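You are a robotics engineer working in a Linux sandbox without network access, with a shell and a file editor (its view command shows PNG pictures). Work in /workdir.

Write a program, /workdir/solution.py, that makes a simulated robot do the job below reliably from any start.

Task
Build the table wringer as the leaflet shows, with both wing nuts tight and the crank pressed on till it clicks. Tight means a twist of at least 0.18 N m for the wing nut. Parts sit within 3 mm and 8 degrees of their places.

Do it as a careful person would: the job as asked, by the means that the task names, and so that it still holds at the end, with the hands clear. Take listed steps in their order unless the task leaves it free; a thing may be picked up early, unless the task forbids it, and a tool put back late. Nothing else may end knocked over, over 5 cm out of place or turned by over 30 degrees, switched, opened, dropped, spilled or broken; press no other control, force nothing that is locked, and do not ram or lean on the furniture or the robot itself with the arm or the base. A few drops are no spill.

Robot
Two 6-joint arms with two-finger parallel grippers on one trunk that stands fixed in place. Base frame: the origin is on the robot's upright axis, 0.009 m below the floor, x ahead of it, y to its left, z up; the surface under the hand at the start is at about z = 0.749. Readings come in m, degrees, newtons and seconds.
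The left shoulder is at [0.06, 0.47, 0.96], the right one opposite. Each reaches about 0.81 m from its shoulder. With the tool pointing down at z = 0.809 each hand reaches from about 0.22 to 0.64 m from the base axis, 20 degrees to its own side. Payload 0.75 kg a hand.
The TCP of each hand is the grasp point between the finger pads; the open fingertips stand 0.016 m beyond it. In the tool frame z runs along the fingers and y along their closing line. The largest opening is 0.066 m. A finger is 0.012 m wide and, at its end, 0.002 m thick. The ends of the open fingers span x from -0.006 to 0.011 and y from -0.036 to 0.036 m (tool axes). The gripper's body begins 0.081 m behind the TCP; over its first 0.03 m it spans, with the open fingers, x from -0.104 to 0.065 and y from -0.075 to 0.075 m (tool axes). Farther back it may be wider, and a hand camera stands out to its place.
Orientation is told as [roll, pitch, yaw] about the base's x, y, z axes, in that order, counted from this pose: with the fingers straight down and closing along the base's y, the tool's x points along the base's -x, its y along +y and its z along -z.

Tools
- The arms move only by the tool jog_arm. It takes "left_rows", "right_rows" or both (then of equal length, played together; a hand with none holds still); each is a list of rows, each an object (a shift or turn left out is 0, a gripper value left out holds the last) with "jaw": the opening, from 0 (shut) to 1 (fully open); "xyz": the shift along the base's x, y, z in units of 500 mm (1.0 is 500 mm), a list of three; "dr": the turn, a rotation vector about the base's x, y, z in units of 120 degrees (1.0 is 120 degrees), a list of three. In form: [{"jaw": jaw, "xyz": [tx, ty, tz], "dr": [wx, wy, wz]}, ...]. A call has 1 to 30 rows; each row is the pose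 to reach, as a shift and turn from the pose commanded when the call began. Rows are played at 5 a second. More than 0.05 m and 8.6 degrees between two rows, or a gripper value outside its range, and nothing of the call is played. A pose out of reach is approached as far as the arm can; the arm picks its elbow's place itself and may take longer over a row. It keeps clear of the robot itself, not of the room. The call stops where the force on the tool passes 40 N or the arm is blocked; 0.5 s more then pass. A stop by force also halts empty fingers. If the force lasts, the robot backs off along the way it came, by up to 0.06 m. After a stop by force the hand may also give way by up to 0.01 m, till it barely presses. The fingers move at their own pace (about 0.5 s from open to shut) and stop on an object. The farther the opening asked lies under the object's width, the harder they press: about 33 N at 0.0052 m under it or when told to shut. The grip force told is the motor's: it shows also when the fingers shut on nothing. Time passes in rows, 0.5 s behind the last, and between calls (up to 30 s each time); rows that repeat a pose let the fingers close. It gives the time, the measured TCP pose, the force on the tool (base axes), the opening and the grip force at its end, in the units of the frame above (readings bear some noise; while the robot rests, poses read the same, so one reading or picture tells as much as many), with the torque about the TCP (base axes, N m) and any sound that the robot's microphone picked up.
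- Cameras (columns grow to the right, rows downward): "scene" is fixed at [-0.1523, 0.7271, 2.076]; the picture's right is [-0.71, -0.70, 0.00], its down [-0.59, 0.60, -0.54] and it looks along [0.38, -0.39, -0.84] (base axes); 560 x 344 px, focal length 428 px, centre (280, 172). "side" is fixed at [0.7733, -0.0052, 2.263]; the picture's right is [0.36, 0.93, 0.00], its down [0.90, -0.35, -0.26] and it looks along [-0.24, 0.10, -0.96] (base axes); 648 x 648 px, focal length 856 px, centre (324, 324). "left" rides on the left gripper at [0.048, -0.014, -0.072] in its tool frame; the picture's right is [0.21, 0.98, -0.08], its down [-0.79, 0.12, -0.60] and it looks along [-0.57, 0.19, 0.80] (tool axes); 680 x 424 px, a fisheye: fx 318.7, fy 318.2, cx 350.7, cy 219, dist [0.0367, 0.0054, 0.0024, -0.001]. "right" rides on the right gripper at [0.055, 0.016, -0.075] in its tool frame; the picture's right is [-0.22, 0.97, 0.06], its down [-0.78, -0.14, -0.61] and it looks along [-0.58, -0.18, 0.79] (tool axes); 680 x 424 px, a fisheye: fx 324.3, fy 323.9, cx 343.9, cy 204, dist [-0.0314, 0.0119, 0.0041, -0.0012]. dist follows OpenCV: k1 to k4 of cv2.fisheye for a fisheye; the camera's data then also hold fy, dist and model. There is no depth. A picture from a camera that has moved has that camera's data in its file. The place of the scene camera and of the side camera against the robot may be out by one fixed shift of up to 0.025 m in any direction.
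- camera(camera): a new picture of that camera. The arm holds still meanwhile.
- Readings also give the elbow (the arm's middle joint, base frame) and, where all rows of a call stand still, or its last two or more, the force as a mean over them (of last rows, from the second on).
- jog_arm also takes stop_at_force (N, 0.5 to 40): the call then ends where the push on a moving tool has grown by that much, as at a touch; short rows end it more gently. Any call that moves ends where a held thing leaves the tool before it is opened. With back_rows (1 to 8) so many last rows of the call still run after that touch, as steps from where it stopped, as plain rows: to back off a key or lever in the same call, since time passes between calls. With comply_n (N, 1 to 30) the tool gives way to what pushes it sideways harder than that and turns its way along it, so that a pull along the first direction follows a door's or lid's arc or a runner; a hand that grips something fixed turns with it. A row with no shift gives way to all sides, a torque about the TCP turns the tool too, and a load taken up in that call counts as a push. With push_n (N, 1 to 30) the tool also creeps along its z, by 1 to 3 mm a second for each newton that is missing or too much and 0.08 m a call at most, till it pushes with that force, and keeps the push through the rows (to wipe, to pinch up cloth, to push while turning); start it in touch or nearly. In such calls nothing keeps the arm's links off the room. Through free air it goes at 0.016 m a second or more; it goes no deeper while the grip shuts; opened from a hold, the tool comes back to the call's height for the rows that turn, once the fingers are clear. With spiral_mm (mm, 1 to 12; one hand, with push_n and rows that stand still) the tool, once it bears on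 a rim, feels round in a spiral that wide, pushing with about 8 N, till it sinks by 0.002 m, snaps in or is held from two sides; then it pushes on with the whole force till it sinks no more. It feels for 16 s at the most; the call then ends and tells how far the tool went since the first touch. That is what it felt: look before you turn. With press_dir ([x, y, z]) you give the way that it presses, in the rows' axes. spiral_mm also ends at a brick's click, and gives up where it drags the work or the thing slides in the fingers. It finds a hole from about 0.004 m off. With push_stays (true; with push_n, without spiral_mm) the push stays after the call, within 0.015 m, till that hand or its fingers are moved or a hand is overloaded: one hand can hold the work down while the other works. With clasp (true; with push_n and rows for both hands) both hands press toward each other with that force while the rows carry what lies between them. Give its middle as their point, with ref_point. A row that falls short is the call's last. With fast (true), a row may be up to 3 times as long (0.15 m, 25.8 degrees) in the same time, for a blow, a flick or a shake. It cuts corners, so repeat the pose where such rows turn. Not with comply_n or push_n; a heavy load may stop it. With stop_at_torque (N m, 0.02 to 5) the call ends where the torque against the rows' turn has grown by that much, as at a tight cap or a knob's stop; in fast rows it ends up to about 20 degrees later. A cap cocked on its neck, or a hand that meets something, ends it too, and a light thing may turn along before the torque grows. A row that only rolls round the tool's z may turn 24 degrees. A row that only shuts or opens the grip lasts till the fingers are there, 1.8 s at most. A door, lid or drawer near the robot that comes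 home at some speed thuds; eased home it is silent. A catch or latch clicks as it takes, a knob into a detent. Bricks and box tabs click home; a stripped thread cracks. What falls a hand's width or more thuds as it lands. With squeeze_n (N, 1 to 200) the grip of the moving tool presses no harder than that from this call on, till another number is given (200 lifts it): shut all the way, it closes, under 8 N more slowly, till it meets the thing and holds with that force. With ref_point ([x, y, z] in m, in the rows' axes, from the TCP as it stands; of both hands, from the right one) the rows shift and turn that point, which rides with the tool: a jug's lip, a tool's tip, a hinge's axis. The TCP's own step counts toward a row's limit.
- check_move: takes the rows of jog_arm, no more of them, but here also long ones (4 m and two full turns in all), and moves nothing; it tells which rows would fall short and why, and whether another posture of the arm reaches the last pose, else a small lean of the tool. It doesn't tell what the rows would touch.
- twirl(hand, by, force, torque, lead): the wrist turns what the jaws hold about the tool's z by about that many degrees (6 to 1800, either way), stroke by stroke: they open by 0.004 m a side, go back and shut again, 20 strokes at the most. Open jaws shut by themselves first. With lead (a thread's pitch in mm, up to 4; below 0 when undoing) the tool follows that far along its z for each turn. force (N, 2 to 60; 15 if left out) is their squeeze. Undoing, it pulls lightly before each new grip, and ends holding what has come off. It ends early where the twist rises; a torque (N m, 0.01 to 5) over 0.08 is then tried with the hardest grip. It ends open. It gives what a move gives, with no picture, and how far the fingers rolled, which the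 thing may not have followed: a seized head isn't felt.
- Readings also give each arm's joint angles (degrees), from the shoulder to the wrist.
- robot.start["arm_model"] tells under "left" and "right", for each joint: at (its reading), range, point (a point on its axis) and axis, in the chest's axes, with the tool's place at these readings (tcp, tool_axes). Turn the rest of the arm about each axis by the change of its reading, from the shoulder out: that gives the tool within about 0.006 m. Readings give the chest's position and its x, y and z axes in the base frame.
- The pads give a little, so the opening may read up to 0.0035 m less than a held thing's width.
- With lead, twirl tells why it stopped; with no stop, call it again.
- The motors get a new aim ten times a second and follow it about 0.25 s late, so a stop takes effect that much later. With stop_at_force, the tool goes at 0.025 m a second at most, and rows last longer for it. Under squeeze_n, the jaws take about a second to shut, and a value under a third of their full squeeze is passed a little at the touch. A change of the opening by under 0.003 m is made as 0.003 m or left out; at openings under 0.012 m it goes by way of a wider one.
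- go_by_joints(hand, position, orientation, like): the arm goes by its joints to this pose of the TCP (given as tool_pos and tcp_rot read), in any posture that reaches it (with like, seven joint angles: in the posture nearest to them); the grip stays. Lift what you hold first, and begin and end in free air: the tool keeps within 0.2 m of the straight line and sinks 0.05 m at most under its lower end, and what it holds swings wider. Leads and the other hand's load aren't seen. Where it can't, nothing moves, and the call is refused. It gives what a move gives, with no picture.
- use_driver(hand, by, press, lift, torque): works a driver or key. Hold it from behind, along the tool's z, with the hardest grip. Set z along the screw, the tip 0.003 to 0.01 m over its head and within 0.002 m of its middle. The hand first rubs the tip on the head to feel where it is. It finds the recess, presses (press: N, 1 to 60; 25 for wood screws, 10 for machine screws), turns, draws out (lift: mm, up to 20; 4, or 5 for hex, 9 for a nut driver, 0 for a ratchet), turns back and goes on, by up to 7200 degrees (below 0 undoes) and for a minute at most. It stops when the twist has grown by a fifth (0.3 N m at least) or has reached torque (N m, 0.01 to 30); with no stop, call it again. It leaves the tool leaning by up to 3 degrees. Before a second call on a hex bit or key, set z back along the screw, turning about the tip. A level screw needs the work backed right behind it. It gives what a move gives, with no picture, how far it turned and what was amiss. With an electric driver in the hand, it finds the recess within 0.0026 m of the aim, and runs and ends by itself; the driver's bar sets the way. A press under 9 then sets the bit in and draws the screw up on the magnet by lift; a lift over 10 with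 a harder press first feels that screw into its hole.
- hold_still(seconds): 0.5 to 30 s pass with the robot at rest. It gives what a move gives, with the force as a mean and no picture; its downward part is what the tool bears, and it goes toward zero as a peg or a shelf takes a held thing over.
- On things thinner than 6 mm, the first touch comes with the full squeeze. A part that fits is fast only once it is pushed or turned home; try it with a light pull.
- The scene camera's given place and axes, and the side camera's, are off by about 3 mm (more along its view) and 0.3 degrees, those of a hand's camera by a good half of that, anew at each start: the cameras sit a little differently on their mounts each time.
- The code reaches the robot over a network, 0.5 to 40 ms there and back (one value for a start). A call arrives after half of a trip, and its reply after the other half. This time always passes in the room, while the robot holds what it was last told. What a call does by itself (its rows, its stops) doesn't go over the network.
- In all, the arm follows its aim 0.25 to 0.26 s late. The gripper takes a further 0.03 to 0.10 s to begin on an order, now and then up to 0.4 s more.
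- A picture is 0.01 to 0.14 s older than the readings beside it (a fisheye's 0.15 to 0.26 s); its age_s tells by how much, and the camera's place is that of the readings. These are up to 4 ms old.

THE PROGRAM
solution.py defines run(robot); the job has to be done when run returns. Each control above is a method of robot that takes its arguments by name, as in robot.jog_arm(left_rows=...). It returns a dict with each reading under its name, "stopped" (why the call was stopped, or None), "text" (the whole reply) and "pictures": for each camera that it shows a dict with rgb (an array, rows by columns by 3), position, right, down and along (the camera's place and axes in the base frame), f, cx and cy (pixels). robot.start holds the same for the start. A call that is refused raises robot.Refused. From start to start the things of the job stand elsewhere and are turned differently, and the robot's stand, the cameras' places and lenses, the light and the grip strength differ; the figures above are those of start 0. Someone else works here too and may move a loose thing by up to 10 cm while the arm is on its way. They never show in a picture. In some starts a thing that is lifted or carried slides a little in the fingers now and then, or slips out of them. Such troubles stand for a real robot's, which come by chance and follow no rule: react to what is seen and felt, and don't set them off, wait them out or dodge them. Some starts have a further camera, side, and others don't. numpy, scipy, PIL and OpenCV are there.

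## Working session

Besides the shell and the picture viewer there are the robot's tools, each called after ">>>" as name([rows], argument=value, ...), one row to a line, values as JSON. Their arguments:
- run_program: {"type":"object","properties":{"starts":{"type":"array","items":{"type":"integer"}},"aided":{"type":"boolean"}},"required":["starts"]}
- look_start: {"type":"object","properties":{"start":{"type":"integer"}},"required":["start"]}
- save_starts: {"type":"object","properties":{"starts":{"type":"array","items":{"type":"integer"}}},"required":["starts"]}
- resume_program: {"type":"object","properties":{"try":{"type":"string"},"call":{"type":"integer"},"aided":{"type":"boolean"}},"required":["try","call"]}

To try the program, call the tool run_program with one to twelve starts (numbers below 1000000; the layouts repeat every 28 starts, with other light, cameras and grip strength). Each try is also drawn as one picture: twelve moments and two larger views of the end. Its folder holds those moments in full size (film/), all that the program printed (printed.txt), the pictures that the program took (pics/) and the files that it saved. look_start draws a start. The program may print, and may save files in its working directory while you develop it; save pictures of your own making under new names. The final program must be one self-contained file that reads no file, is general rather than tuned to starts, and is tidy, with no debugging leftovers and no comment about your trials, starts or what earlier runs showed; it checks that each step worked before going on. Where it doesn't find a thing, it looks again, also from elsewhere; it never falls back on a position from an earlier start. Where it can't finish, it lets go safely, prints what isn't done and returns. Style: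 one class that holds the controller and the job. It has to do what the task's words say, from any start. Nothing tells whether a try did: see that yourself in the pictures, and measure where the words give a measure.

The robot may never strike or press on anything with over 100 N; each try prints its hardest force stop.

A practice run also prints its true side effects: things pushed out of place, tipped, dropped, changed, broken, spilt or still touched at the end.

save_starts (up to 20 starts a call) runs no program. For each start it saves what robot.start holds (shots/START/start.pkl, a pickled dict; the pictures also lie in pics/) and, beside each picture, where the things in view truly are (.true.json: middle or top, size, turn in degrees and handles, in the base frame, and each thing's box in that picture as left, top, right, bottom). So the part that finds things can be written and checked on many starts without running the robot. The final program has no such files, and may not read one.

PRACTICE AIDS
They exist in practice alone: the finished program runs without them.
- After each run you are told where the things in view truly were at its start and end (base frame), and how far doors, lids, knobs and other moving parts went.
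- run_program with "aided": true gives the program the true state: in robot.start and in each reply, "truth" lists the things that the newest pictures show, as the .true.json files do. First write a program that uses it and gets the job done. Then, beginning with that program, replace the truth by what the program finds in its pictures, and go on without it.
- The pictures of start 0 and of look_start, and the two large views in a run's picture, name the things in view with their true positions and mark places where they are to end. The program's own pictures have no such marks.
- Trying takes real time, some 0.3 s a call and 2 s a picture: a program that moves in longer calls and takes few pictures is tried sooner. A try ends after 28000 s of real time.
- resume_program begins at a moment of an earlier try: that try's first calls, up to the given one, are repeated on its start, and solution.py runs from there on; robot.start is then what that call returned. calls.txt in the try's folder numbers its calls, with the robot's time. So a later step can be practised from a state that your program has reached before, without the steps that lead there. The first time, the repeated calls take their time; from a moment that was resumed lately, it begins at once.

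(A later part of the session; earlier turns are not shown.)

```bash
cd /workdir && cat src/a_geom.py src/b_shape.py src/c_parts.py
```

```text
"""Builds the table wringer with two soft arms, guided by the hand cameras."""
from types import SimpleNamespace as Record

import cv2
import numpy as np
from scipy.spatial import ConvexHull
from scipy.spatial.transform import Rotation

MM = 1e-3


# ---------------------------------------------------------------- rigid motions

def spin(vector):
    """Pose that turns about a rotation vector given in radians."""
    out = np.eye(4)
    out[:3, :3] = cv2.Rodrigues(np.asarray(vector, float))[0]
    return out


def plane_turn(degrees, i, j):
    out = np.eye(4)
    c, s = np.cos(np.radians(degrees)), np.sin(np.radians(degrees))
    out[i, i], out[i, j], out[j, i], out[j, j] = c, -s, s, c
    return out


def rx(degrees):
    return plane_turn(degrees, 1, 2)


def ry(degrees):
    return plane_turn(degrees, 2, 0)


def rz(degrees):
    return plane_turn(degrees, 0, 1)


def shift(x=0.0, y=0.0, z=0.0):
    out = np.eye(4)
    out[:3, 3] = x, y, z
    return out


def inv(pose):
    out = np.eye(4)
    out[:3, :3] = pose[:3, :3].T
    out[:3, 3] = -pose[:3, 3] @ pose[:3, :3]
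    return out


def apply(pose, points):
    return np.asarray(points) @ pose[:3, :3].T + pose[:3, 3]


def nudge(step):
    """Pose from six numbers: a shift and a rotation vector."""
    out = spin(step[3:])
    out[:3, 3] = step[:3]
    return out


def gap(pose, origin):
    """Shift and rotation vector, in the outer axes, that lead from origin to pose."""
    turn = Rotation.from_matrix(pose[:3, :3] @ origin[:3, :3].T).as_rotvec()
    return np.concatenate([pose[:3, 3] - origin[:3, 3], turn])


def moved(origin, step):
    """The pose that lies a gap away from origin."""
    out = spin(step[3:]) @ origin
    out[:3, 3] = origin[:3, 3] + step[:3]
    return out


def norm(vector):
    return np.linalg.norm(vector, axis=-1)


def unit(vector):
    vector = np.asarray(vector, float)
    return vector / (norm(vector)[..., None] + 1e-12)


def heading(vector):
    return float(np.degrees(np.arctan2(vector[1], vector[0])))


def wrap(degrees, period=360.0):
    return (degrees + period / 2) % period - period / 2


def angle(a, b):
    return float(np.degrees(np.arccos(np.clip(unit(a) @ unit(b), -1, 1))))


# ---------------------------------------------------------------- cameras

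def project(lens, points):
    """Pixels of points given in the camera's frame."""
    x, y, z = points[..., 0], points[..., 1], points[..., 2]
    if lens.dist is None:
        gain = 1 / np.maximum(z, 1e-6)
    else:
        r = np.hypot(x, y) + 1e-12
        t = np.arctan2(r, z)
        t2, k = np.minimum(t * t, 2.0), lens.dist
        gain = t * (1 + t2 * (k[0] + t2 * (k[1] + t2 * (k[2] + t2 * k[3])))) / r
    return np.stack([lens.cx + lens.fx * x * gain, lens.cy + lens.fy * y * gain], -1)


def rays(lens, pixels):
    """Unit rays, in the camera's frame, through pixels."""
    pixels = np.asarray(pixels, float)
    x, y = (pixels[..., 0] - lens.cx) / lens.fx, (pixels[..., 1] - lens.cy) / lens.fy
    if lens.dist is None:
        return unit(np.stack([x, y, np.ones_like(x)], -1))
    r = np.hypot(x, y) + 1e-12
    t, k = r, lens.dist
    for _ in range(6):
        t2 = t * t
        t = r / (1 + t2 * (k[0] + t2 * (k[1] + t2 * (k[2] + t2 * k[3]))))
    return np.stack([np.sin(t) * x / r, np.sin(t) * y / r, np.cos(t)], -1)


def camera_of(picture):
    """Lens and pose of the camera that took a picture."""
    lens = Record(fx=picture["f"], fy=picture.get("fy", picture["f"]), cx=picture["cx"] - 0.5,
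                  cy=picture["cy"] - 0.5, dist=picture.get("dist"))
    u, _, vt = np.linalg.svd(np.column_stack([picture[k] for k in ("right", "down", "along")]))
    pose = shift(*picture["position"])
    pose[:3, :3] = u @ vt
    return lens, pose


# ---------------------------------------------------------------- shapes made of convex solids

def solid(corners, paint, lines=(), cones=()):
    planes = ConvexHull(corners).equations
    planes = planes[np.unique(np.round(planes, 5), axis=0, return_index=True)[1]]
    return Record(corners=np.array(corners, float), planes=planes, paint=paint,
                  lines=list(lines), cones=list(cones))


def loft(low, high, paint):
    """Convex solid between two polygons with matching corners."""
    low, high = np.array(low, float), np.array(high, float)
    lines = [*zip(low, np.roll(low, 1, 0)), *zip(high, np.roll(high, 1, 0)), *zip(low, high)]
    return solid(np.vstack([low, high]), paint, lines)


def prism(polygon, axis, low, high, paint):
    polygon = np.array(polygon, float)
    return loft(np.insert(polygon, axis, low, 1), np.insert(polygon, axis, high, 1), paint)


def box(x0, x1, y0, y1, z0, z1, paint):
    return prism([(x0, y0), (x1, y0), (x1, y1), (x0, y1)], 2, z0, z1, paint)


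def circle(centre, axis, radius, count):
    a = np.arange(count) * 2 * np.pi / count
    return centre + np.insert(radius * np.column_stack([np.cos(a), np.sin(a)]), axis, 0, 1)


def lathe(origin, axis, profile, paint, bores=()):
    """Convex solid of revolution; profile and bores are (height, radius) pairs."""
    along = np.eye(3)[axis]
    count = round(8 * max(radius for _, radius in profile) ** 0.5)
    lines = []
    for height, radius in [profile[0], profile[-1], *bores]:
        ring = circle(origin + height * along, axis, radius, count)
        lines += zip(ring, np.roll(ring, 1, 0))
    cones = [(origin + h0 * along, origin + h1 * along, r0, r1)
             for (h0, r0), (h1, r1) in zip(profile, profile[1:])]
    corners = np.vstack([circle(origin + h * along, axis, r, count) for h, r in profile])
    return solid(corners, paint, lines, cones)


def shape(solids, scale, step=2.0):
    """Joins solids given in millimetres and samples their edges every step millimetres."""
    size = scale * MM
    points, tangents, rims = [], [], []
    for item in solids:
        for a, b in item.lines:
            count = max(1, round(norm(b - a) / step))
            points += [a + (b - a) * (i + 0.5) / count for i in range(count)]
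            tangents += [unit(b - a)] * count
        for a, b, r0, r1 in item.cones:
            count = round(norm(b - a) / step)
            for t in (np.arange(count) + 0.5) / max(count, 1):
                rims.append([*((a + (b - a) * t) * size), *unit(b - a),
                             (r0 + (r1 - r0) * t) * size, (r1 - r0) / norm(b - a)])
    corners = np.vstack([item.corners for item in solids]) * size
    low, high = corners.min(0), corners.max(0)
    return Record(points=np.array(points) * size, tangents=np.array(tangents),
                  rims=np.array(rims).reshape(-1, 8), corners=corners, low=low, high=high,
                  centre=(low + high) / 2, radius=norm(high - low) / 2,
                  planes=np.vstack([item.planes for item in solids]) * [1, 1, 1, size],
                  starts=np.cumsum([0] + [len(item.planes) for item in solids[:-1]]),
                  paints=np.array([PAINTS.index(item.paint) for item in solids]))


def cast(form, eye, directions):
    """Distance to, and paint of, the first solid that each ray from eye meets."""
    distance, paint = np.full(len(directions), np.inf), np.zeros(len(directions), int)
    offset = form.centre - eye
    near = np.flatnonzero(offset @ offset - (directions @ offset) ** 2 < form.radius ** 2)
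    if len(near):
        slope = (directions[near] @ form.planes[:, :3].T + 1e-12).astype(np.float32)
        t = -(form.planes[:, :3] @ eye + form.planes[:, 3]).astype(np.float32) / slope
        enter = np.maximum.reduceat(np.where(slope < 0, t, 0), form.starts, 1)
        leave = np.minimum.reduceat(np.where(slope > 0, t, np.inf), form.starts, 1)
        enter[enter >= leave] = np.inf
        distance[near], paint[near] = enter.min(1), form.paints[enter.argmin(1)]
    return distance, np.where(np.isfinite(distance), paint, 0)


def cast_all(bodies, directions):
    """As cast, from a camera, for (shape, pose in the camera's frame) pairs."""
    distance, paint = np.full(len(directions), np.inf), np.zeros(len(directions), int)
    for form, pose in bodies:
        far, colour = cast(form, inv(pose)[:3, 3], directions @ pose[:3, :3])
        paint, distance = np.where(far < distance, colour, paint), np.minimum(far, distance)
    return distance, paint


def contour(form, eye):
    """Points and tangents of the sharp edges and of the round solids' outlines seen from eye."""
    points, tangents = [form.points], [form.tangents]
    centre, axis, radius, slope = np.split(form.rims, [3, 6, 7], 1)
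    height = ((eye - centre) * axis).sum(1, keepdims=True)
    across = eye - centre - height * axis
    cosine = (radius + slope * height) / (norm(across)[:, None] + 1e-9)
    exists = np.abs(cosine[:, 0]) < 0.95
    sine = np.sqrt(np.clip(1 - cosine ** 2, 0, 1))
    for side in (1, -1):
        out = unit(across) * cosine + side * np.cross(axis, unit(across)) * sine
        points.append((centre + radius * out)[exists])
        tangents.append(unit(axis + slope * out)[exists])
    return np.vstack(points), np.vstack(tangents)


def outline(view, form, pose, others=(), spacing=3.0):
    """The edge points of a shape that show in a view, with the paints on both their sides."""
    points, tangents = contour(form, inv(pose)[:3, 3])
    seen = apply(pose, points)
    pixels = project(view.lens, seen)
    along = project(view.lens, apply(pose, points + 1e-4 * tangents)) - pixels
    keep = sample(view.clear, pixels) > 0.9
    keep &= norm(along) * norm(seen) > 0.25e-4 * view.lens.fx
    index = np.flatnonzero(keep)
    bodies = [(form, pose), *others]
    index = index[cast_all(bodies, unit(seen[index]))[0] > norm(seen[index]) - 0.4 * MM]
    cell = np.column_stack([pixels[index] // spacing, np.abs(unit(along[index]))[:, 0] > 0.7])
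    index = index[np.unique(cell @ [4096, 2, 1], return_index=True)[1]]
    normals = unit(along[index]) @ [[0, 1], [-1, 0]]
    beside = pixels[index] + np.array([-3, -1.8, -0.6, 0.6, 1.8, 3])[:, None, None] * normals
    beams = rays(view.lens, beside.reshape(-1, 2))
    distance, paint = cast_all(bodies, beams)
    paint = paint.reshape(6, -1)
    chords = unit(np.diff((beams * np.minimum(distance, 9.0)[:, None]).reshape(6, -1, 3), axis=0))
    smooth = (chords[1:] * chords[:-1]).sum(2) > 0.97
    crease = smooth[0] & smooth[3] & ~(smooth[1] & smooth[2]) & (paint[2] > 0)
    real = (paint[0] == paint[2]) & (paint[3] == paint[5]) & ((paint[2] != paint[3]) | crease)
    index = index[real]
    return Record(index=index, points=points[index], tangents=tangents[index],
                  pixels=pixels[index], normals=normals[real], paints=paint[2:4][:, real])


def sample(image, pixels):
    """Bilinear samples of an image; zero outside it."""
    flat = pixels.reshape(-1, 2).astype(np.float32)
    count = len(flat)
    flat = np.pad(flat, ((0, 1024 - count % 1024), (0, 0))).reshape(-1, 1024, 2)
    out = cv2.remap(image, flat, None, cv2.INTER_LINEAR)
    return out.reshape(-1, *image.shape[2:])[:count].reshape(pixels.shape[:-1] + image.shape[2:])



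# ---------------------------------------------------------------- the kit, in millimetres

PAINTS = ["none", "table", "green", "steel", "wood", "brass", "red", "cream", "grey", "white",
          "black"]
SIDES = (1, -1)
CHEEK, STUD = 135.0, 21.5   # the slotted cheeks along the frame's x, their studs along its y
POST_TOP, STUD_TOP, SLOT_FLOOR = 179.7, 206.0, 60.0


def frame_solids():
    solids = [box(-155, 155, -68, 68, 0, 7, "green")]
    for end in SIDES:
        x0, x1 = end * CHEEK - 10, end * CHEEK + 10
        solids += [box(end * 101.5, end * 104.5, -49.5, 49.5, 7, 13, "green"),
                   box(-101.5, 101.5, end * 46.5, end * 49.5, 7, 13, "green"),
                   prism([(-62, 7), (62, 7), (31, 40), (-31, 40)], 0, x0, x1, "green"),
                   box(x0, x1, -6.75, 6.75, 40, SLOT_FLOOR, "green"),
                   lathe((end * CHEEK, STUD, 0), 2,
                         [(POST_TOP, 3), (STUD_TOP - 1, 3), (STUD_TOP, 2)], "steel")]
        for s in SIDES:
            post = [(s * 6.75, 40), (s * 31, 40), (s * 31, 156), (s * 13, 156), (s * 6.75, 148)]
            solids += [prism(post, 0, x0, x1, "green"),
                       box(x0, x1, s * 13, s * 31, 156, POST_TOP, "green")]
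    return solids


def pan_solids():
    def ring(x, y, c):
        half = [(x, y - c), (x - c, y), (c - x, y), (-x, y - c)]
        return half + [(-a, -b) for a, b in half]
    outer, inner = ring(100, 45, 3.5), ring(97.5, 42.5, 2.5)
    walls = [prism([outer[i - 1], outer[i], inner[i], inner[i - 1]], 2, 0, 18, "white")
             for i in range(8)]
    return [prism(inner, 2, 0, 2, "white"), *walls]


def bearing_solids():
    ears = [box(a * 11, a * 15.5, b * 6, b * 17, 0, 20, "wood") for a in SIDES for b in SIDES]
    return [box(-15.5, 15.5, -6, 6, 0, 15.5, "wood"), *ears]


def roller_solids(paint, reach):
    return [lathe((0, 0, 0), 0, [(-113.5, 20), (113.5, 20)], paint),
            lathe((0, 0, 0), 0, [(-156, 5), (-113.5, 5)], "steel"),
            lathe((0, 0, 0), 0, [(113.5, 5), (reach, 5)], "steel")]


def block_solids():
    flanges = [box(s * 11, s * 15.5, -17, 17, 0, 34.5, "brass") for s in SIDES]
    return [box(-11, 11, -6, 6, 0, 34.5, "brass"), *flanges,
            lathe((0, 0, 0), 2, [(34.5, 3), (46, 3)], "brass")]


def buffer_solids():
    return [lathe((0, 0, 0), 2, [(0, 10.5), (19, 10.5)], "red", [(0, 4.25), (19, 4.25)])]


def bar_solids():
    solids = [box(-115, 115, -16, 16, 0, 14, "green")]
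    for end in SIDES:
        solids += [box(end * 115, end * 155, -31, 31, 0, 14, "green"),
                   lathe((end * CHEEK, STUD, 0), 2, [(13, 4.25), (14.05, 4.25)], "black")]
    return solids


def nut_solids():
    wing = np.array([(7, 1), (16.5, 12), (18, 20), (13.7, 21), (5.6, 10.5)])
    return [lathe((0, 0, 0), 2, [(0, 7.2), (12, 6)], "steel", [(0, 3.5), (12, 3.5)]),
            *(prism(wing * (s, 1), 0, -1.5, 1.5, "steel") for s in SIDES)]


def crank_solids():
    return [lathe((0, 0, 0), 2, [(0, 13), (28, 13)], "green"), box(0, 64, -8, 8, 23, 28, "green"),
            lathe((56, 0, 0), 2, [(28, 8), (48, 10.5), (68, 11), (88, 8)], "red")]


def rest_solids():
    solids = [box(-130, 130, -4.2, 4.2, 0, 3, "wood")]
    for end in SIDES:
        solids.append(box(end * 130, end * 141, -58, 58, 0, 20, "wood"))
        solids += [box(end * 130, end * 141, y - 2.5, y + 2.5, 20, 28, "wood")
                   for y in (-47.5, -25, 25, 47.5)]
    return solids


def leaflet_solids():
    return [prism([(-107, 0), (107, 0), (30, 296)], 0, -234, 234, "white")]


def finger_solids(opening, knuckles=False):
    """The two fingers in the tool's frame; they toe in, so they hold with their tips."""
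    def section(side, z, x0, x1, y0, y1):
        return [(x, side * (opening / 2 + y), z)
                for x, y in ((x0, y0), (x1, y0), (x1, y1), (x0, y1))]
    solids = [loft(section(s, 16, -2.6, 7.6, 0, 2), section(s, -30, -18.8, 16.8, 4.5, 22), "black")
              for s in SIDES]
    if knuckles:
        for s in SIDES:
            middle = section(s, -44, -25, 26, 3, 31)
            solids += [loft(section(s, -30, -19, 17, 4, 22), middle, "black"),
                       loft(middle, section(s, -80, -37, 30, 3, 38), "black")]
    return solids


def kind_of(solids, period, turns=(np.eye(4),), wobble=(1.5, 0.4, 0.4)):
    """A kind of thing: the yaw after which it looks the same, and the ways it can lie.

    The first of the turns is the usual one; wobble is its play in height, roll and pitch.
    """
    return Record(solids=solids, period=period, turns=turns, wobble=wobble)


def make_kinds(scale):
    upright = np.eye(4)
    kinds = {
        "frame": kind_of(frame_solids(), 360),
        "leaflet": kind_of(leaflet_solids(), 360),
        "bar": kind_of(bar_solids(), 360),
        "pan": kind_of(pan_solids(), 180),
        "grey roller": kind_of(roller_solids("grey", 156), 180, wobble=(4, 0.01, 1)),
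        "cream roller": kind_of(roller_solids("cream", 179), 360, wobble=(4, 0.01, 1)),
        "rest": kind_of(rest_solids(), 180),
        "crank": kind_of(crank_solids(), 360, (rx(92), rx(-92)), (1.5, 2, 2)),
        "buffer": kind_of(buffer_solids(), 180, (upright, ry(90))),
        "brass block": kind_of(block_solids(), 180, (upright, rx(90), ry(90))),
        "wing nut": kind_of(nut_solids(), 180, (ry(95), upright), (1.5, 8, 3)),
        "bearing": kind_of(bearing_solids(), 180, (upright, rx(90), ry(90), rx(180))),
    }
    for name, kind in kinds.items():
        kind.name = name
        kind.small = max(norm(item.corners).max() for item in kind.solids) < 60
        kind.form = shape(kind.solids, scale, 1.5 if kind.small else 4)
        kind.lies = []
        for turn in kind.turns:
            corners = apply(turn, kind.form.corners)
            middle = (corners.min(0) + corners.max(0)) / 2 * ("roller" not in name)
            kind.lies.append(shift(*-middle[:2], -corners[:, 2].min()) @ turn)
    return kinds
```

```bash
cd /workdir && cat src/d_arm.py src/e_see.py
```

```text
# ---------------------------------------------------------------- the arms

HANDS = ("left", "right")
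SHOULDER = {"left": np.array([0.06, 0.47, 0.96]), "right": np.array([0.06, -0.47, 0.96])}
OUTWARD = {"left": 1, "right": -1}
UPPER_ARM, FOREARM, HAND, ELBOW_BEND = 0.3059, 0.3, 0.1997, 11.23
JOINT_LOW = np.array([-100.0, -95, 20, -168, -98, -168])
JOINT_HIGH = np.array([100.0, 66, 168, 168, 121, 168])
DOWN = np.diag([-1.0, 1.0, -1.0, 1.0])


def forward(hand, joints):
    """Pose of the tool for six joint angles."""
    waist, shoulder, elbow, twist, pitch, roll = joints
    return (shift(*SHOULDER[hand]) @ rz(waist) @ ry(shoulder + ELBOW_BEND) @ shift(z=UPPER_ARM)
            @ ry(elbow - ELBOW_BEND) @ shift(z=FOREARM) @ rz(twist) @ ry(pitch) @ rz(roll)
            @ shift(z=HAND))


def postures(hand, poses):
    """Joint angles that reach the poses, once for each way of bending the wrist."""
    wrist = poses[..., :3, 3] - HAND * poses[..., :3, 2] - SHOULDER[hand]
    bend = np.arccos(np.clip((norm(wrist) ** 2 - UPPER_ARM ** 2 - FOREARM ** 2)
                             / (2 * UPPER_ARM * FOREARM), -1, 1))
    waist = np.arctan2(wrist[..., 1], wrist[..., 0])
    lean = (np.arctan2(norm(wrist[..., :2]), wrist[..., 2])
            - np.arctan2(FOREARM * np.sin(bend), UPPER_ARM + FOREARM * np.cos(bend)))
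    cw, sw, cf, sf = np.cos(waist), np.sin(waist), np.cos(lean + bend), np.sin(lean + bend)
    forearm = np.stack([cw * cf, sw * cf, -sf, -sw, cw, 0 * cw, cw * sf, sw * sf, cf], -1)
    m = forearm.reshape(*waist.shape, 3, 3) @ poses[..., :3, :3]
    both = [np.stack([waist, lean, bend, np.arctan2(s * m[..., 1, 2], s * m[..., 0, 2]),
                      s * np.arccos(np.clip(m[..., 2, 2], -1, 1)),
                      np.arctan2(s * m[..., 2, 1], -s * m[..., 2, 0])], -1) for s in SIDES]
    return np.degrees(np.stack(both, -2)) + [0, -ELBOW_BEND, ELBOW_BEND, 0, 0, 0]


def leeway(joints):
    """Degrees left to the nearest joint limit."""
    return np.minimum(joints - JOINT_LOW, JOINT_HIGH - joints).min(-1)


def read_joints(reply, hand):
    side = -OUTWARD[hand]
    return np.delete(reply[hand + "_joint angles"], 2) * [side, 1, 1, side, 1, side]


def read_tool(reply, hand):
    roll, pitch, yaw = reply[hand + "_tcp_rot"]
    return shift(*reply[hand + "_tool_pos"]) @ rz(yaw) @ ry(pitch) @ rx(roll) @ DOWN


def polar(hand, azimuth, radius, height, tilt=0.0, roll=0.0):
    """A tool pose given round the hand's shoulder; tilt leans the fingers outward."""
    return (shift(*SHOULDER[hand][:2]) @ rz(azimuth) @ shift(radius, 0, height) @ ry(-tilt)
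            @ rz(roll) @ DOWN)


# An arm's bias: six joint offsets and two tilts of its base in degrees, the base's shift in mm.
BIAS_SPREAD = np.array([1.5, 1.2, 1.2, 3, 2.5, 3, 0.6, 0.6, 4, 4, 3])


def stand(hand, bias):
    return (shift(*(SHOULDER[hand] + bias[8:] * MM)) @ rx(bias[6]) @ ry(bias[7])
            @ shift(*-SHOULDER[hand]))


def biased(hand, bias, joints):
    """Where the tool truly is when the joints read as given."""
    return stand(hand, bias) @ forward(hand, joints + bias[:6])


def adjust(sightings, start):
    """Both arms' biases, the table's height and the kit's scale that best explain the sightings.

    Each sighting is the pose, in a hand's camera, of a thing that stood still at its anchor.
    """
    anchors = list({id(item.anchor): item.anchor for item in sightings}.values())

    def errors(x):
        places = {id(anchor): shift(a * MM, b * MM, x[22] * MM - anchor[2, 3]) @ anchor @ rz(c)
                  for anchor, (a, b, c) in zip(anchors, x[24:].reshape(-1, 3))}
        out = []
        for item in sightings:
            bias = x[:22].reshape(2, 11)[HANDS.index(item.hand)]
            seen = item.seen.copy()
            seen[:3, 3] *= x[23] / 100
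            camera = biased(item.hand, bias, item.joints) @ item.link
            out.append(item.weights @ gap(inv(camera) @ places[id(item.anchor)] @ inv(seen),
                                          np.eye(4)))
        return np.array(out), places[id(anchors[-1])]

    x = np.concatenate([start, np.zeros(3 * len(anchors))])
    usual = np.concatenate([np.zeros(22), [740, 100], np.zeros(3 * len(anchors))])
    firmness = np.concatenate([BIAS_SPREAD, BIAS_SPREAD, [10, 6], [100] * 3 * len(anchors)]) ** -2.0
    for width in (1000, 30, 12, 6, 4, 4, 4):
        error = errors(x)[0]
        slopes = np.array([(errors(x + 1e-3 * e)[0] - error).ravel() / 1e-3 for e in np.eye(len(x))])
        pull = slopes * np.repeat(1 / (1 + (norm(error) / width) ** 2), 6)
        x = x - np.linalg.solve(pull @ slopes.T + np.diag(firmness),
                                pull @ error.ravel() + firmness * (x - usual))
    return x[:24], errors(x)[1], norm(errors(x)[0])


# ---------------------------------------------------------------- seeing

# A paint lies inside soft bounds on log red/green, log blue/green and log brightness, each
# counted from the table's; a bound is three factors and a constant.
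TINTS = {
    "table": [(26, -23, 5.5, 4.7), (0, 16, 0.3, 6.2), (-17, -7, 1.2, 6.2)],
    "green": [(-14, 4.5, -4, -1.7), (-25, -14.5, -1, -5.3)],
    "steel": [(-35, 16, -8.5, -4.4), (23, 11.5, -0.3, 5.9), (-11.5, 1, 3.4, 7.9)],
    "wood": [(-16, -7.5, -1.3, 4.2), (17, -15, -1.8, -2.9)],
    "brass": [(7.5, -20, 1.4, -5.3), (-14, -6.5, -2.6, 3.8)],
    "red": [(5, 4.5, 2, 5.6), (23, 13, -1.3, -6.4)],
    "cream": [(-61, 0, -7, -2.2), (2, -7, -7.4, 8), (22, -19, 8.8, 6.1)],
    "grey": [(-27, 5, -1.1, -3.1), (21, 18.5, 0.4, 6), (-24, 8, -18, -3.9)],
    "white": [(-33, 27, -4.3, -4.2), (41, -3, 4.7, 9.6), (-2, 0, 3.3, 7.7)],
    "black": [(0, 0, -5, -6)],
}
FIELD_OF_VIEW = 62.0


def colours(rgb, blur=1.0):
    level = np.log(cv2.GaussianBlur(rgb.astype(np.float32), (0, 0), blur) + 8)
    return level @ np.float32([[1, 0, 0], [-1, -1, 1], [0, 1, 0]])


def table_tint(pictures):
    """The commonest warm colour in a camera's pictures, which is the table's."""
    u, v, level = np.vstack([colours(rgb, 2)[:250:3, ::3].reshape(-1, 3) for rgb in pictures]).T
    warm = (level > 4.2) & (level < 5.5) & (u - v > 0.2)
    counts, us, vs = np.histogram2d(u[warm], v[warm], 100, [(-0.3, 0.7), (-0.9, 0.1)])
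    i, j = np.unravel_index(cv2.GaussianBlur(counts, (0, 0), 3).argmax(), counts.shape)
    like = warm & (np.hypot(u - us[i], v - vs[j]) < 0.1)
    return np.median([u[like], v[like], level[like]], axis=1)


def paint_odds(rgb, tint):
    """For each pixel and paint, from 0 to 255, how much it looks like that paint."""
    colour = colours(rgb) - np.float32(tint)
    like = (norm(colour[::4, ::4, :2]) < 0.08) & (np.abs(colour[::4, ::4, 2]) < 0.8)
    if like.mean() > 0.03:
        colour[..., 2] -= np.median(colour[::4, ::4, 2][like])
    odds = np.zeros((*rgb.shape[:2], len(PAINTS)), np.uint8)
    for name, bounds in TINTS.items():
        inside = [0.5 + 0.5 * np.tanh((colour @ b[:3] + b[3]) / 2) for b in np.float32(bounds)]
        odds[..., PAINTS.index(name)] = 255 * np.prod(inside, 0)
    return odds


def clear_field(lens, size, mount, opening):
    """One where a hand's camera looks past the fingers, else zero."""
    beams = rays(lens, np.dstack(np.meshgrid(np.arange(1, size[1], 3), np.arange(1, size[0], 3))))
    fingers = shape(finger_solids(opening / MM, True), 1.0, 100)
    free = np.isinf(cast_all([(fingers, inv(mount))], beams.reshape(-1, 3))[0])
    free = free.reshape(beams.shape[:2]) & (beams[..., 2] > np.cos(np.radians(FIELD_OF_VIEW)))
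    clear = cv2.resize(free.astype(np.float32), size[::-1])
    return cv2.erode(clear, np.ones((7, 7)), borderValue=0)


def odds_at(view, pixels, paints):
    height, width = view.clear.shape
    x, y = np.clip(pixels[..., 0] + 0.5, 0, width - 1), np.clip(pixels[..., 1] + 0.5, 0, height - 1)
    return view.odds[y.astype(int), x.astype(int), paints] / np.float32(255)


def support(view, edge, pixels, blur):
    """How well, 0 to 1, the picture shows an outline's points at the given pixels."""
    if blur not in view.blurred:
        image = cv2.GaussianBlur(view.rgb.astype(np.float32), (0, 0), 0.6 * blur)
        view.blurred[blur] = np.log(image + 20)
    across, along = blur * edge.normals, blur * edge.normals @ [[0, 1], [-1, 0]]
    step, drift = (norm(sample(view.blurred[blur], pixels + d) - sample(view.blurred[blur], pixels - d))
                   for d in (across, along))
    score = np.maximum(step - drift, 0) / (step + 0.12)
    for side, paint, other in ((-1, *edge.paints), (1, *edge.paints[::-1])):
        odds = odds_at(view, pixels + side * (blur + 1.5) * edge.normals,
                       np.where(paint > 0, paint, other))
        doubt = DOUBT[np.where(paint > 0, paint, other)]
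        score = score * np.where(paint > 0, doubt + (1 - doubt) * odds,
                                 1 - (0.85 - 0.7 * doubt) * odds)
    return score * sample(view.clear, pixels)


DOUBT = np.array([{"wood": 0.6, "brass": 0.4, "steel": 0.3, "cream": 0.3, "white": 0.3,
                   "black": 0.3}.get(name, 0.1) for name in PAINTS])


def nearest_edges(view, edge, reach):
    """For each outline point, the likeliest edge within reach pixels across it, and its weight."""
    offsets = np.arange(-reach - 1, reach + 1.01, 0.5)
    pixels = edge.pixels + offsets[:, None, None] * edge.normals
    light = sample(view.light, pixels)
    slope = norm(light[2:] - light[:-2])
    before, here, after = slope[:-2], slope[1:-1], slope[2:]
    weight = support(view, edge, pixels[2:-2], 1.2) * ((here >= before) & (here > after))
    offsets = offsets[2:-2, None] + 0.25 * (after - before) / np.maximum(
        2 * here - before - after, 1e-9)
    best = (weight * np.exp(-np.square(offsets / reach))).argmax(0), np.arange(len(edge.pixels))
    return edge.pixels + np.clip(offsets[best], -99, 99)[:, None] * edge.normals, weight[best]


def displaced(prior, steps, points):
    """Points of the outer frame after small motions about the prior's pivot, in its axes."""
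    local = apply(inv(prior.pivot), points)
    turns = Rotation.from_rotvec(steps[:, 3:]).as_matrix()
    return apply(prior.pivot, local @ turns.transpose(0, 2, 1) + steps[:, None, :3])


def expect(form, pose, slack, axes=np.eye(4), about=None):
    """A prior for a fit; slack holds millimetres along and degrees about the given axes."""
    pivot = axes.copy()
    pivot[:3, 3] = apply(pose, form.centre) if about is None else about
    return Record(form=form, pose=pose, pivot=pivot,
                  spread=np.array(slack, float) * np.repeat([MM, np.pi / 180], 3))


def stepped(prior, step):
    return prior.pivot @ nudge(step) @ inv(prior.pivot) @ prior.pose


def edges_in(view, form, pose, others, spacing=3.0):
    back = inv(view.pose)
    return outline(view, form, back @ pose, [(f, back @ p) for f, p in others], spacing)


def pixels_after(view, prior, edge, steps):
    points = displaced(prior, steps, apply(prior.pose, edge.points))
    return project(view.lens, apply(inv(view.pose), points))


def hunt(view, prior, others=(), count=1200):
    """Tries many poses round the prior, ever closer to the best; gives the step to that one."""
    best, dice = np.zeros(6), np.random.default_rng(0)
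    for narrow, blur in ((1.2, 4.0), (0.45, 2.5), (0.15, 1.2)):
        edge = edges_in(view, prior.form, stepped(prior, best), others)
        if len(edge.pixels) < 8:
            break
        some = dice.permutation(len(edge.pixels))[:120]
        edge = Record(points=edge.points[some], normals=edge.normals[some],
                      paints=edge.paints[:, some])
        steps = best + np.vstack([np.zeros(6), dice.normal(size=(count, 6))]) * prior.spread * narrow
        score = support(view, edge, pixels_after(view, prior, edge, steps), blur).mean(1)
        best = steps[(score - 0.002 * np.square(steps / prior.spread).sum(1)).argmax()]
        count = count // 2
    return best


def fit(views, prior, others=(), step=np.zeros(6), reaches=(6, 3, 2)):
    """Draws a shape's outline onto the pictures' edges; tells the pose and how well it shows."""
    probes = np.vstack([np.zeros(6), 1e-5 * np.eye(6)])
    firmness = np.diag(prior.spread ** -2.0)
    for reach in reaches:
        found = []
        for view in views:
            edge = edges_in(view, prior.form, stepped(prior, step), others)
            if len(edge.pixels) > 3:
                found.append((view, edge, *nearest_edges(view, edge, reach)))
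        if not found:
            return Record(pose=prior.pose, score=0.0, count=0, firmness=firmness)
        weight, width = np.concatenate([item[3] for item in found]), max(reach / 4, 0.5)
        for _ in range(4):
            errors = np.hstack([((pixels_after(view, prior, edge, step + probes) - target)
                                 * edge.normals).sum(2) for view, edge, target, _ in found])
            slopes, errors = (errors[1:] - errors[0]) / 1e-5, errors[0]
            pull = slopes * weight / (width ** 2 + errors ** 2) / 4
            step = step - np.linalg.solve(pull @ slopes.T + firmness,
                                          pull @ errors + firmness @ step)
    score = float((weight * np.exp(-0.5 * errors ** 2)).sum() / (len(weight) + 5))
    return Record(pose=stepped(prior, step), score=score, count=len(weight),
                  firmness=pull @ slopes.T + firmness)


def track(view, prior, others=()):
    return fit([view], prior, others, hunt(view, prior, others))


def probe_of(form, lie):
    """Points inside a shape that lies on the table, their paints, and a ring of points round it."""
    dice = np.random.default_rng(0)
    points = dice.uniform(form.low, form.high, (3000, 3))
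    depth = np.maximum.reduceat(points @ form.planes[:, :3].T + form.planes[:, 3], form.starts, 1)
    inside = np.flatnonzero(depth.min(1) < 0)[:60 if form.radius > 0.05 else 16]
    corners = apply(lie, form.corners)
    hull = corners[ConvexHull(corners[:, :2]).vertices, :2]
    hull = np.vstack([hull, hull[:1]])
    way = np.concatenate([[0], np.cumsum(norm(np.diff(hull, axis=0)))])
    marks = np.linspace(0, way[-1], len(inside) * 2 // 3, endpoint=False)
    ring = np.column_stack([np.interp(marks, way, hull[:, i]) for i in range(2)])
    ring += 0.014 * unit(np.roll(ring, -1, 0) - np.roll(ring, 1, 0)) @ [[0, -1], [1, 0]]
    height = min(apply(lie, form.centre)[2], 0.025)
    return Record(inside=apply(lie, points[inside]), paints=form.paints[depth[inside].argmin(1)],
                  ring=np.insert(ring, 2, height, 1))


def likeness(views, points, paints):
    """Mean odds, over the views that show them, that points bear the given paints."""
    total = weights = 0.0
    for view in views:
        seen = apply(inv(view.pose), points)
        pixels = project(view.lens, seen)
        weight = sample(view.clear, pixels) * np.minimum(0.4 / norm(seen), 1.3) ** 3
        total, weights = total + weight * odds_at(view, pixels, paints), weights + weight
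    return (total + 0.015) / (weights + 0.05)


def sweep(views, form, lie, spots, yaws, most):
    """The poses, among spots on the table and yaws, where a shape's paints show best."""
    probe = probe_of(form, lie)
    middle = norm(probe.inside[:, :2]).argmin()
    paint = np.bincount(probe.paints).argmax()
    hint = likeness(views, spots + [0, 0, probe.inside[middle, 2]], probe.paints[middle])
    spots = spots[np.argsort(-hint)[:min(900, max(1, (hint > 0.35).sum()))]]
    scores = np.array([
        likeness(views, spots[:, None] + apply(rz(yaw), probe.inside), probe.paints).mean(1)
        - 0.7 * likeness(views, spots[:, None] + apply(rz(yaw), probe.ring), paint).mean(1)
        for yaw in yaws])
    found = []
    while len(found) < most and scores.max() > -1:
        i, j = np.unravel_index(scores.argmax(), scores.shape)
        found.append(Record(pose=shift(*spots[j]) @ rz(yaws[i]) @ lie, score=scores[i, j]))
        scores[:, norm(spots - spots[j]) < 0.025] = -1
    return found


def best_views(views, form, pose, others, count):
    """The views that show most of a shape, and from nearest."""
    points = apply(pose, form.points[::max(1, len(form.points) // 40)])

    def worth(view):
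        seen = apply(inv(view.pose), points)
        front = cast_all([(f, inv(view.pose) @ p) for f, p in others], unit(seen))[0] > norm(seen)
        shown = sample(view.clear, project(view.lens, seen)) * front
        return shown.mean() ** 2 / norm(seen).mean() ** 2

    ranked = sorted(((worth(view), i) for i, view in enumerate(views)), reverse=True)[:count]
    return [views[i] for value, i in ranked if value > 0.3 * ranked[0][0]]
```

```bash
cd /workdir && cat src/g_job.py dev/lib.py dev/util.py dev/t5.py dev/t11.py dev/par; cat solution.py
```

```text
def level(pose, height):
    """The pose with the same place and heading that stands upright at a height."""
    return shift(*pose[:2, 3], height) @ rz(heading(pose[:3, 0]))


class WringerJob:
    def __init__(self, robot):
        self.robot, self.reply = robot, robot.start
        self.arms = {name: Record(name=name, bias=np.zeros(11), lens_shift=np.eye(4), tint=None)
                     for name in HANDS}
        self.table, self.scale = 0.74, 1.0
        self.sightings = []

    def view_of(self, arm, reply):
        picture = reply["pictures"][arm.name]
        lens, camera = camera_of(picture)
        joints, tool, rgb = read_joints(reply, arm.name), read_tool(reply, arm.name), picture["rgb"]
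        mount = arm.lens_shift @ inv(tool) @ camera
        link = inv(forward(arm.name, joints)) @ tool @ mount
        return Record(hand=arm.name, lens=lens, joints=joints, mount=mount, link=link, rgb=rgb,
                      pose=biased(arm.name, arm.bias, joints) @ link, blurred={},
                      light=cv2.GaussianBlur((rgb / np.float32(255)) ** 2.2, (0, 0), 0.7),
                      odds=paint_odds(rgb, arm.tint),
                      clear=clear_field(lens, rgb.shape[:2], mount, reply[arm.name + "_width"]))

    def tune_camera(self, arm, replies):
        """Learns a camera's colour cast, and its true place from the open fingers in its view."""
        arm.tint = table_tint([reply["pictures"][arm.name]["rgb"] for reply in replies])
        views = [self.view_of(arm, reply) for reply in replies[:4]]
        for view in views:
            view.pose, view.clear = view.mount, np.ones_like(view.clear)
        fingers = shape(finger_solids(replies[0][arm.name + "_width"] / MM), 1.0)
        prior = expect(fingers, np.eye(4), (2, 2, 2, 0.1, 0.1, 0.1))
        arm.lens_shift = shift(*-fit(views, prior, (), hunt(views[0], prior)).pose[:3, 3])

    def sight(self, view, pose, anchor, reaches=(6, 3, 2)):
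        prior = expect(self.frame.form, pose, (25, 25, 25, 4, 4, 4), view.pose, view.pose[:3, 3])
        found = fit([view], prior, reaches=reaches)
        if found.score > 0.33 and found.count > 120:
            seen = inv(view.pose) @ found.pose
            seen[:3, 3] /= self.scale
            play = np.diag(np.repeat([MM, np.radians(0.2)], 3) ** 2)
            weights = np.linalg.inv(np.linalg.cholesky(np.linalg.inv(found.firmness) + play))
            return [Record(hand=view.hand, joints=view.joints, link=view.link, seen=seen,
                           weights=weights, anchor=anchor, pose=found.pose,
                           worth=found.score ** 3 * found.count)]
        return []

    def recalibrate(self, views=()):
        start = [*self.arms["left"].bias, *self.arms["right"].bias, self.table / MM, self.scale * 100]
        x, self.frame.pose, self.misfit = adjust(self.sightings, start)
        self.arms["left"].bias, self.arms["right"].bias = x[:22].reshape(2, 11)
        self.table, self.scale = x[22] * MM, x[23] / 100
        for view in views:
            view.pose = biased(view.hand, self.arms[view.hand].bias, view.joints) @ view.link

    def find_frame(self, views):
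        self.frame = Record(form=shape(frame_solids(), 1.0, 4))
        spots = grid(0.015, self.table).reshape(-1, 3)
        rough = []
        for view in views:
            guess = sweep([view], self.frame.form, np.eye(4), spots, range(0, 180, 10), 1)[0]
            if guess.score > 0.4:
                rough += self.sight(view, guess.pose, None, (25, 15, 10, 6, 3, 2))
        anchor = level(max(rough, key=lambda item: item.worth).pose, self.table)
        for item in rough:
            item.anchor = anchor
            if item.pose[:3, 0] @ anchor[:3, 0] < 0:
                item.seen, item.pose = item.seen @ rz(180), item.pose @ rz(180)
        self.sightings = [item for item in rough if norm(gap(item.pose, anchor) * [3, 3, 3, 1, 1, 1]) < 0.35]
        for _ in range(2):
            self.recalibrate(views)
            self.frame.form = shape(frame_solids(), self.scale, 4)
            self.sightings = []
            for view in views:
                prior = expect(self.frame.form, self.frame.pose, (4, 4, 4, 1.2, 1.2, 0.8), view.pose, view.pose[:3, 3])
                self.sightings += self.sight(view, stepped(prior, hunt(view, prior)), self.frame.pose)
        self.recalibrate(views)


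def grid(step, height):
    x, y = np.meshgrid(np.arange(0.1, 1.0, step), np.arange(-0.9, 1.15, step), indexing="ij")
    return np.dstack([x, y, np.full_like(x, height)])
import sys,time,glob
from util import *
for f in sorted(glob.glob('/workdir/src/*.py')): exec(compile(open(f).read(),f,'exec'))
np.set_printoptions(suppress=True,precision=2,linewidth=200)
def tr(L,name):
    out=[]
    for r in L:
        for t in r['truth']:
            if name in t['name'] and not any(norm(np.subtract(t['centre'],u['centre']))<.004 for u in out): out.append(t)
    return out
def tpose(o): return shift(*o['centre'][:2],o['foot_top_z'][0])@rz(o['yaw'])
def draw(v,items,z=2,crop=None,gam=.7,others=()):
    im=zoom((255*(v.rgb[...,::-1]/255.)**gam).astype(np.uint8),z); c=(340*z,212*z)
    for n,(form,T) in enumerate(items):
        o=edges_in(v,form,T,list(others)+[it for m,it in enumerate(items) if m!=n],1.5)
        for p in o.pixels: cv2.circle(im,tuple(np.round((p+.5)*z-.5).astype(int).tolist()),1 if z>=2 else 0,[(255,0,255),(255,255,0),(0,0,255)][n%3],-1)
        if n==0: c=project(v.lens,apply(inv(v.pose)@T,form.centre))*z
    return cv2.getRectSubPix(im,crop,(float(c[0]),float(c[1]))) if crop else im
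def label(im,t): cv2.putText(im,t,(3,14),0,.45,(0,0,0),3); cv2.putText(im,t,(3,14),0,.45,(255,255,255),1); return im
import json,pickle,glob,numpy as np,cv2
def things(s):
    out=[]
    for f in glob.glob(f'/workdir/shots/{s}/pics/*.true.json'):
        for o in json.load(open(f))['things']:
            if not any(o['name']==p['name'] and o.get('centre')==p.get('centre') for p in out): out.append(o)
    return out
def start(s): return pickle.load(open(f'/workdir/shots/{s}/start.pkl','rb'))
def tile(ims,n):
    h=max(i.shape[0] for i in ims); w=max(i.shape[1] for i in ims)
    r=(len(ims)+n-1)//n
    o=np.zeros((h*r,w*n,3),np.uint8)
    for k,i in enumerate(ims):
        if i.ndim==2: i=np.dstack([i]*3)
        o[k//n*h:k//n*h+i.shape[0],k%n*w:k%n*w+i.shape[1]]=i
    return o
def log(run):
    d=glob.glob(f'/workdir/runs/{run:03d}_*')[0]
    return pickle.load(open(d+'/log.pkl','rb'))
def pics(run,tag=None):
    return [list(r['pictures'].values())[0] for r in log(run)[1:] if tag is None or r['tag']==tag]
def bgr(p): return np.ascontiguousarray(p['rgb'][...,::-1])
def zoom(i,f): return cv2.resize(i,None,fx=f,fy=f,interpolation=cv2.INTER_CUBIC)
def logd(d): return pickle.load(open(glob.glob(f'/workdir/runs/{d}')[0]+'/log.pkl','rb'))
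import lib
from lib import *
def boot():
    _p=paint_odds
    def po(rgb,tint):
        o=_p(rgb,tint); c=colours(rgb)-tint; o[...,2]=255*np.clip((-c[...,0]-.17)/.1,0,1)*np.clip((-c[...,0]-c[...,1])/.1,0,1); return o
    lib.paint_odds=po
DIRS=[d for d in sorted(glob.glob('/workdir/runs/010_*')+glob.glob('/workdir/runs/008_*')) if not d.endswith('56')]
def load(d,cal=True):
    L=pickle.load(open(d+'/log.pkl','rb')); J=WringerJob(Record(start=L[0])); V=[]
    if cal:
        A,J.table,J.scale,P=pickle.load(open(d+'/cal.pkl','rb')); J.frame=Record(form=shape(frame_solids(),J.scale,4),pose=P)
        for h in HANDS: J.arms[h].bias,J.arms[h].lens_shift,J.arms[h].tint=A[h]
    for h,arm in J.arms.items():
        R=[r for r in L[1:] if h in r['pictures']]
        if not cal: J.tune_camera(arm,[r for r in R if r['tag']=='survey'])
        for r in R: v=J.view_of(arm,r); v.tag=r['tag']; v.at=r.get('at'); V.append(v)
    return L,J,V
if __name__=='__main__':
    if len(sys.argv)>2: boot()
    for d in DIRS[int(sys.argv[1])::2]:
        t0=time.time(); L,J,V=load(d,False); J.find_frame([v for v in V if v.tag=='survey']); o=tr(L,'frame')[0]; F=tpose(o)
        if J.frame.pose[:3,0]@F[:3,0]<0: J.frame.pose=J.frame.pose@rz(180)
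        print(d[-8:],'%.0fs'%(time.time()-t0),'dk %.3f'%(J.scale-o['size'][0]/.31),np.round(gap(J.frame.pose,F)[[0,1,2,5]]*[1e3,1e3,1e3,57.3],1),' '.join('%s%.0f'%(s.hand[0],m) for s,m in zip(J.sightings,J.misfit)),np.round(J.arms['right'].bias,1),flush=True)
        pickle.dump(({h:(a.bias,a.lens_shift,a.tint) for h,a in J.arms.items()},J.table,J.scale,J.frame.pose),open(d+'/cal.pkl','wb'))
from t5 import *
NAMES={'leaflet':'leaflet','bar':'top bar','pan':'drip','grey roller':'grey top','cream roller':'cream','rest':'rest','crank':'crank','buffer':'buffer','brass block':'brass','wing nut':'nut','bearing':'bearing'}
def inside(spots,form,pose,m):
    c=apply(pose,form.corners)[:,:2]; e=ConvexHull(c).equations; return (spots[:,:2]@e[:,:2].T+e[:,2]).max(1)<m
if __name__=='__main__':
  for d in [d for d in DIRS if '010' in d][int(sys.argv[1])::2]:
    L,J,V=load(d); V=[v for v in V if v.tag=='survey']; K=make_kinds(J.scale); G=J.frame.pose@inv(tpose(tr(L,'frame')[0]))
    spots=grid(.005,J.table).reshape(-1,3); ro=tr(L,'rest')[0]['centre']; spots=spots[(spots[:,0]>max(.19,ro[0]-.14))&(spots[:,0]<.9)&(abs(spots[:,1]-ro[1])<.68)]
    spots=spots[~inside(spots,J.frame.form,J.frame.pose,0)]; others=[(J.frame.form,J.frame.pose)]; s=d[-2:]; t0=time.time()
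    for n,tn in NAMES.items():
        k=K[n]; TT=[apply(G,o['centre']) for o in tr(L,tn) if 'caddy' not in o['name']]
        C=sweep(V,k.form,k.lies[0],spots[::1 if k.small or n=='crank' else 3 if n!='leaflet' else 17],[0,60,120] if k.small else range(0,360,8) if n=='crank' else range(-110,-69,4) if n=='leaflet' else range(0,180,4),5 if k.small else 3)
        s+='\n  %-7s'%n[:7] if n in('leaflet','buffer') else ' | '+n[:5]
        for c in C[:4 if k.small else 2]:
            e=min([norm((apply(c.pose,k.form.centre)-t)[:2]) for t in TT]+[9]); s+=' %.2f:%s'%(c.score,'%.0f'%(e*1e3) if e<.1 else 'X')
        if not k.small and n!='rest' and 'roller' not in n: spots=spots[~inside(spots,k.form,C[0].pose,.005)]
        if n=='rest': spots=spots[~inside(spots,k.form,G@tpose(tr(L,'rest')[0]),.005)]
    print(s,'%.0fs'%(time.time()-t0),flush=True)
#!/bin/bash
export OMP_NUM_THREADS=1 OPENBLAS_NUM_THREADS=1; cd /workdir/dev; s=$1; shift; (python $s 0 $@ > o0.txt 2>&1 &  python $s 1 $@ > o1.txt 2>&1; wait); cat o0.txt o1.txt
import time, pickle, sys
import numpy as np, cv2
from scipy.spatial.transform import Rotation as Rot
DOWN = np.diag([-1.0, 1.0, -1.0])
def rz(a): return Rot.from_euler('z', a, degrees=True).as_matrix()
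def ry(a): return Rot.from_euler('y', a, degrees=True).as_matrix()
def rx(a): return Rot.from_euler('x', a, degrees=True).as_matrix()
SH={'left':np.array([0.06,0.47,0.96]),'right':np.array([0.06,-0.47,0.96])}
UP,FORE,HAND,BEND=0.3059,0.3,0.1997,11.23
LO=np.array([-175,-104,2,-175,-105,-175.]); HI=np.array([175,70,178,175,126,175.])
def pose(p=(0,0,0),R=np.eye(3)):
    T=np.eye(4); T[:3,:3]=R; T[:3,3]=p; return T
def fk(h,q):
    A=rz(q[0]); e=SH[h]+A@ry(q[1]+BEND)[:,2]*UP; F=A@ry(q[1]+q[2]); w=e+F[:,2]*FORE
    R=F@rz(q[3])@ry(q[4])@rz(q[5]); return pose(w+R[:,2]*HAND,R)
def ik(h,T,near=None):
    w=T[:3,3]-T[:3,2]*HAND-SH[h]; d=np.linalg.norm(w)
    c=(d*d-UP*UP-FORE*FORE)/(2*UP*FORE)
    if abs(c)>0.995: return None
    b=np.arccos(c); a=np.degrees(np.arctan2(w[1],w[0]))
    u=np.degrees(np.arctan2(np.hypot(w[0],w[1]),w[2])-np.arctan2(FORE*np.sin(b),UP+FORE*c))
    s=u-BEND; e=np.degrees(b)+BEND
    M=(rz(a)@ry(s+e)).T@T[:3,:3]
    out=[]
    for sg in (1,-1):
        p=sg*np.arccos(np.clip(M[2,2],-1,1)); r=np.arctan2(sg*M[1,2],sg*M[0,2]); k=np.arctan2(sg*M[2,1],-sg*M[2,0])
        q=np.array([a,s,e,*np.degrees([r,p,k])])
        if (q>LO+1).all() and (q<HI-1).all(): out.append(q)
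    if not out: return None
    return min(out,key=lambda q:abs(q[3]) if near is None else np.abs(q-near).max())
def ori(az,tilt,roll=0): return rz(az)@ry(-tilt)@rz(roll)@DOWN
class B:
    def __init__(s,robot):
        sys.stdout=open('out.txt','w'); np.set_printoptions(suppress=True,linewidth=200)
        s.r=robot; s.last=robot.start; s.cmd={h:s.read(h) for h in SH}; s.log=[]; s.moves=[]
    def read(s,h): return pose(s.last[h+'_tool_pos'], Rot.from_euler('xyz',s.last[h+'_tcp_rot'],degrees=True).as_matrix()@DOWN)
    def q(s,h):
        q=np.delete(s.last[h+'_joint angles'],2); return q*[-1,1,1,-1,1,-1] if h=='left' else q
    def show(s,h,tag=''):
        T=s.read(h); C=s.cmd[h]; qc=ik(h,C,s.q(h))
        print(tag,h[0],'t',s.last['time_s'],'p',T[:3,3],'err',np.round((T-C)[:3,3]*1e3,1),'dq',None if qc is None else np.round(s.q(h)-qc,2),'F',s.last[h+'_ft_force'],'M',s.last[h+'_moment'],'w',s.last[h+'_width'],s.last[h+'_grasp_force'],'q',s.q(h),s.last['stopped'],[l for l in s.last['text'].split('\n') if not l.startswith(('left','right','time','chest'))],flush=True)
    def play(s,h,Ts,jaw=None,tag='',**kw):
        for i in range(0,len(Ts),20):
            C=s.cmd[h]; part=Ts[i:i+20]
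            rows=[dict(xyz=list((T-C)[:3,3]/0.5),dr=list(Rot.from_matrix(T[:3,:3]@C[:3,:3].T).as_rotvec(degrees=True)/120)) for T in part]
            if jaw is not None:
                for r in rows: r['jaw']=jaw
            s.last=s.r.jog_arm(**{h+'_rows':rows},**kw); s.cmd[h]=part[-1]; s.moves.append((h,tag,part[-1],s.last))
            s.show(h,tag)
            if s.last['stopped']: s.cmd[h]=s.read(h); return False
        return True
    def line(s,h,T,step=0.04,hold=0,**kw):
        C=s.cmd[h]; w=Rot.from_matrix(T[:3,:3]@C[:3,:3].T).as_rotvec(); d=(T-C)[:3,3]
        n=int(max(1,np.ceil(max(np.linalg.norm(d)/step,np.degrees(np.linalg.norm(w))/(200*step)))))
        Ts=[pose(C[:3,3]+d*i/n,Rot.from_rotvec(w*i/n).as_matrix()@C[:3,:3]) for i in range(1,n+1)]
        if any(ik(h,t) is None for t in Ts): print('NO IK'); return False
        return s.play(h,Ts+[Ts[-1]]*hold,**kw)
    def joint(s,h,T,hold=1,**kw):
        q0=ik(h,s.cmd[h],s.q(h)); q1=ik(h,T)
        if q1 is None: print('NO IK'); return False
        for n in range(1,200):
            Ts=[fk(h,q0+(q1-q0)*i/n) for i in range(n+1)]
            if all(np.linalg.norm((a-b)[:3,3])<0.045 and Rot.from_matrix(a[:3,:3]@b[:3,:3].T).magnitude()<0.14 for a,b in zip(Ts,Ts[1:])): break
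        return s.play(h,Ts[1:]+[Ts[-1]]*hold,**kw)
    def pic(s,c,tag=''):
        r=s.r.camera(camera=c); r={**s.last,**r}; r['tag']=tag; r['cmd']=dict(s.cmd); s.log.append(r); print('pic',len(s.log)-1,c,tag)
        return r
    def dump(s): pickle.dump([s.r.start]+s.log,open('log.pkl','wb')); pickle.dump(s.moves,open('moves.pkl','wb')); sys.stdout.flush()
    def az(s,h,p): return np.degrees(np.arctan2(p[1]-SH[h][1],p[0]-SH[h][0]))
SURVEY=[(22,.44,5,0),(10,.22,-15,-25),(-15,.24,-15,0),(-55,.36,-12,25),(-50,.49,10,0),(-25,.5,12,-20),(-5,.42,-10,0)]
def run(robot):
    b=B(robot); TR=list(robot.start['truth']); rng=np.random.default_rng(1)
    def g(n): return [o for o in TR if n in o['name']]
    o=g('frame')[0]; k=o['size'][2]/0.206; Z=o['foot_top_z'][0]
    posts=[np.array(o['centre'])+rz(o['yaw'])@[e*.135*k,0,0] for e in (1,-1)]
    def polar(h,az,r,tilt,roll):
        sg=1 if h=='left' else -1
        return pose(SH[h]*[1,1,0]+rz(sg*az)@[r,0,1.08],ori(sg*az,tilt,sg*roll))
    def look(h,p,d,tag):
        a=b.az(h,p); sg=1 if h=='left' else -1
        for tilt,roll in ((0,rng.uniform(-90,90)),(0,0),(15,0),(-20,0)):
            R=ori(a,tilt,roll); T=pose(np.array(p)-R@(np.array([.05,0,-.074])+np.array([-0.30,0,0.954])*d),R)
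            if ik(h,T) is None or T[0,3]>.56 and h=='right': continue
            w=T[:3,3]-T[:3,2]*.12
            if T[2,3]<Z+.25 and min(np.linalg.norm((w+(SH[h]-w)*t-q)[:2]) for q in posts for t in (0,))<.19: continue
            U=polar(h,sg*a,min(.48,np.linalg.norm((T[:3,3]-SH[h])[:2])),0,0)
            if b.joint(h,U,hold=0) and b.joint(h,T): b.pic(h,tag); b.log[-1]['at']=p
            b.joint(h,U,hold=0); return
    for h in SH: b.joint(h,polar(h,5,.24,-5,0))
    for h in SH:
        for s in SURVEY:
            if b.joint(h,polar(h,*s)): b.pic(h,'survey')
        for r in b.log:
            for t in r['truth']:
                if not any(t['name']==u['name'] and np.linalg.norm(np.subtract(t['centre'],u['centre']))<.01 for u in TR): TR.append(t)
        for n in ('bearing','brass','buffer','nut','crank','drip','top bar','rest'):
            for t in g(n):
                p=np.array(t['centre'])
                if (p[1]>0)==(h=='left'): look(h,p,.36 if n in ('drip','top bar','rest') else .16,n)
        b.joint(h,polar(h,5,.24,-5,0))
    b.dump()
```

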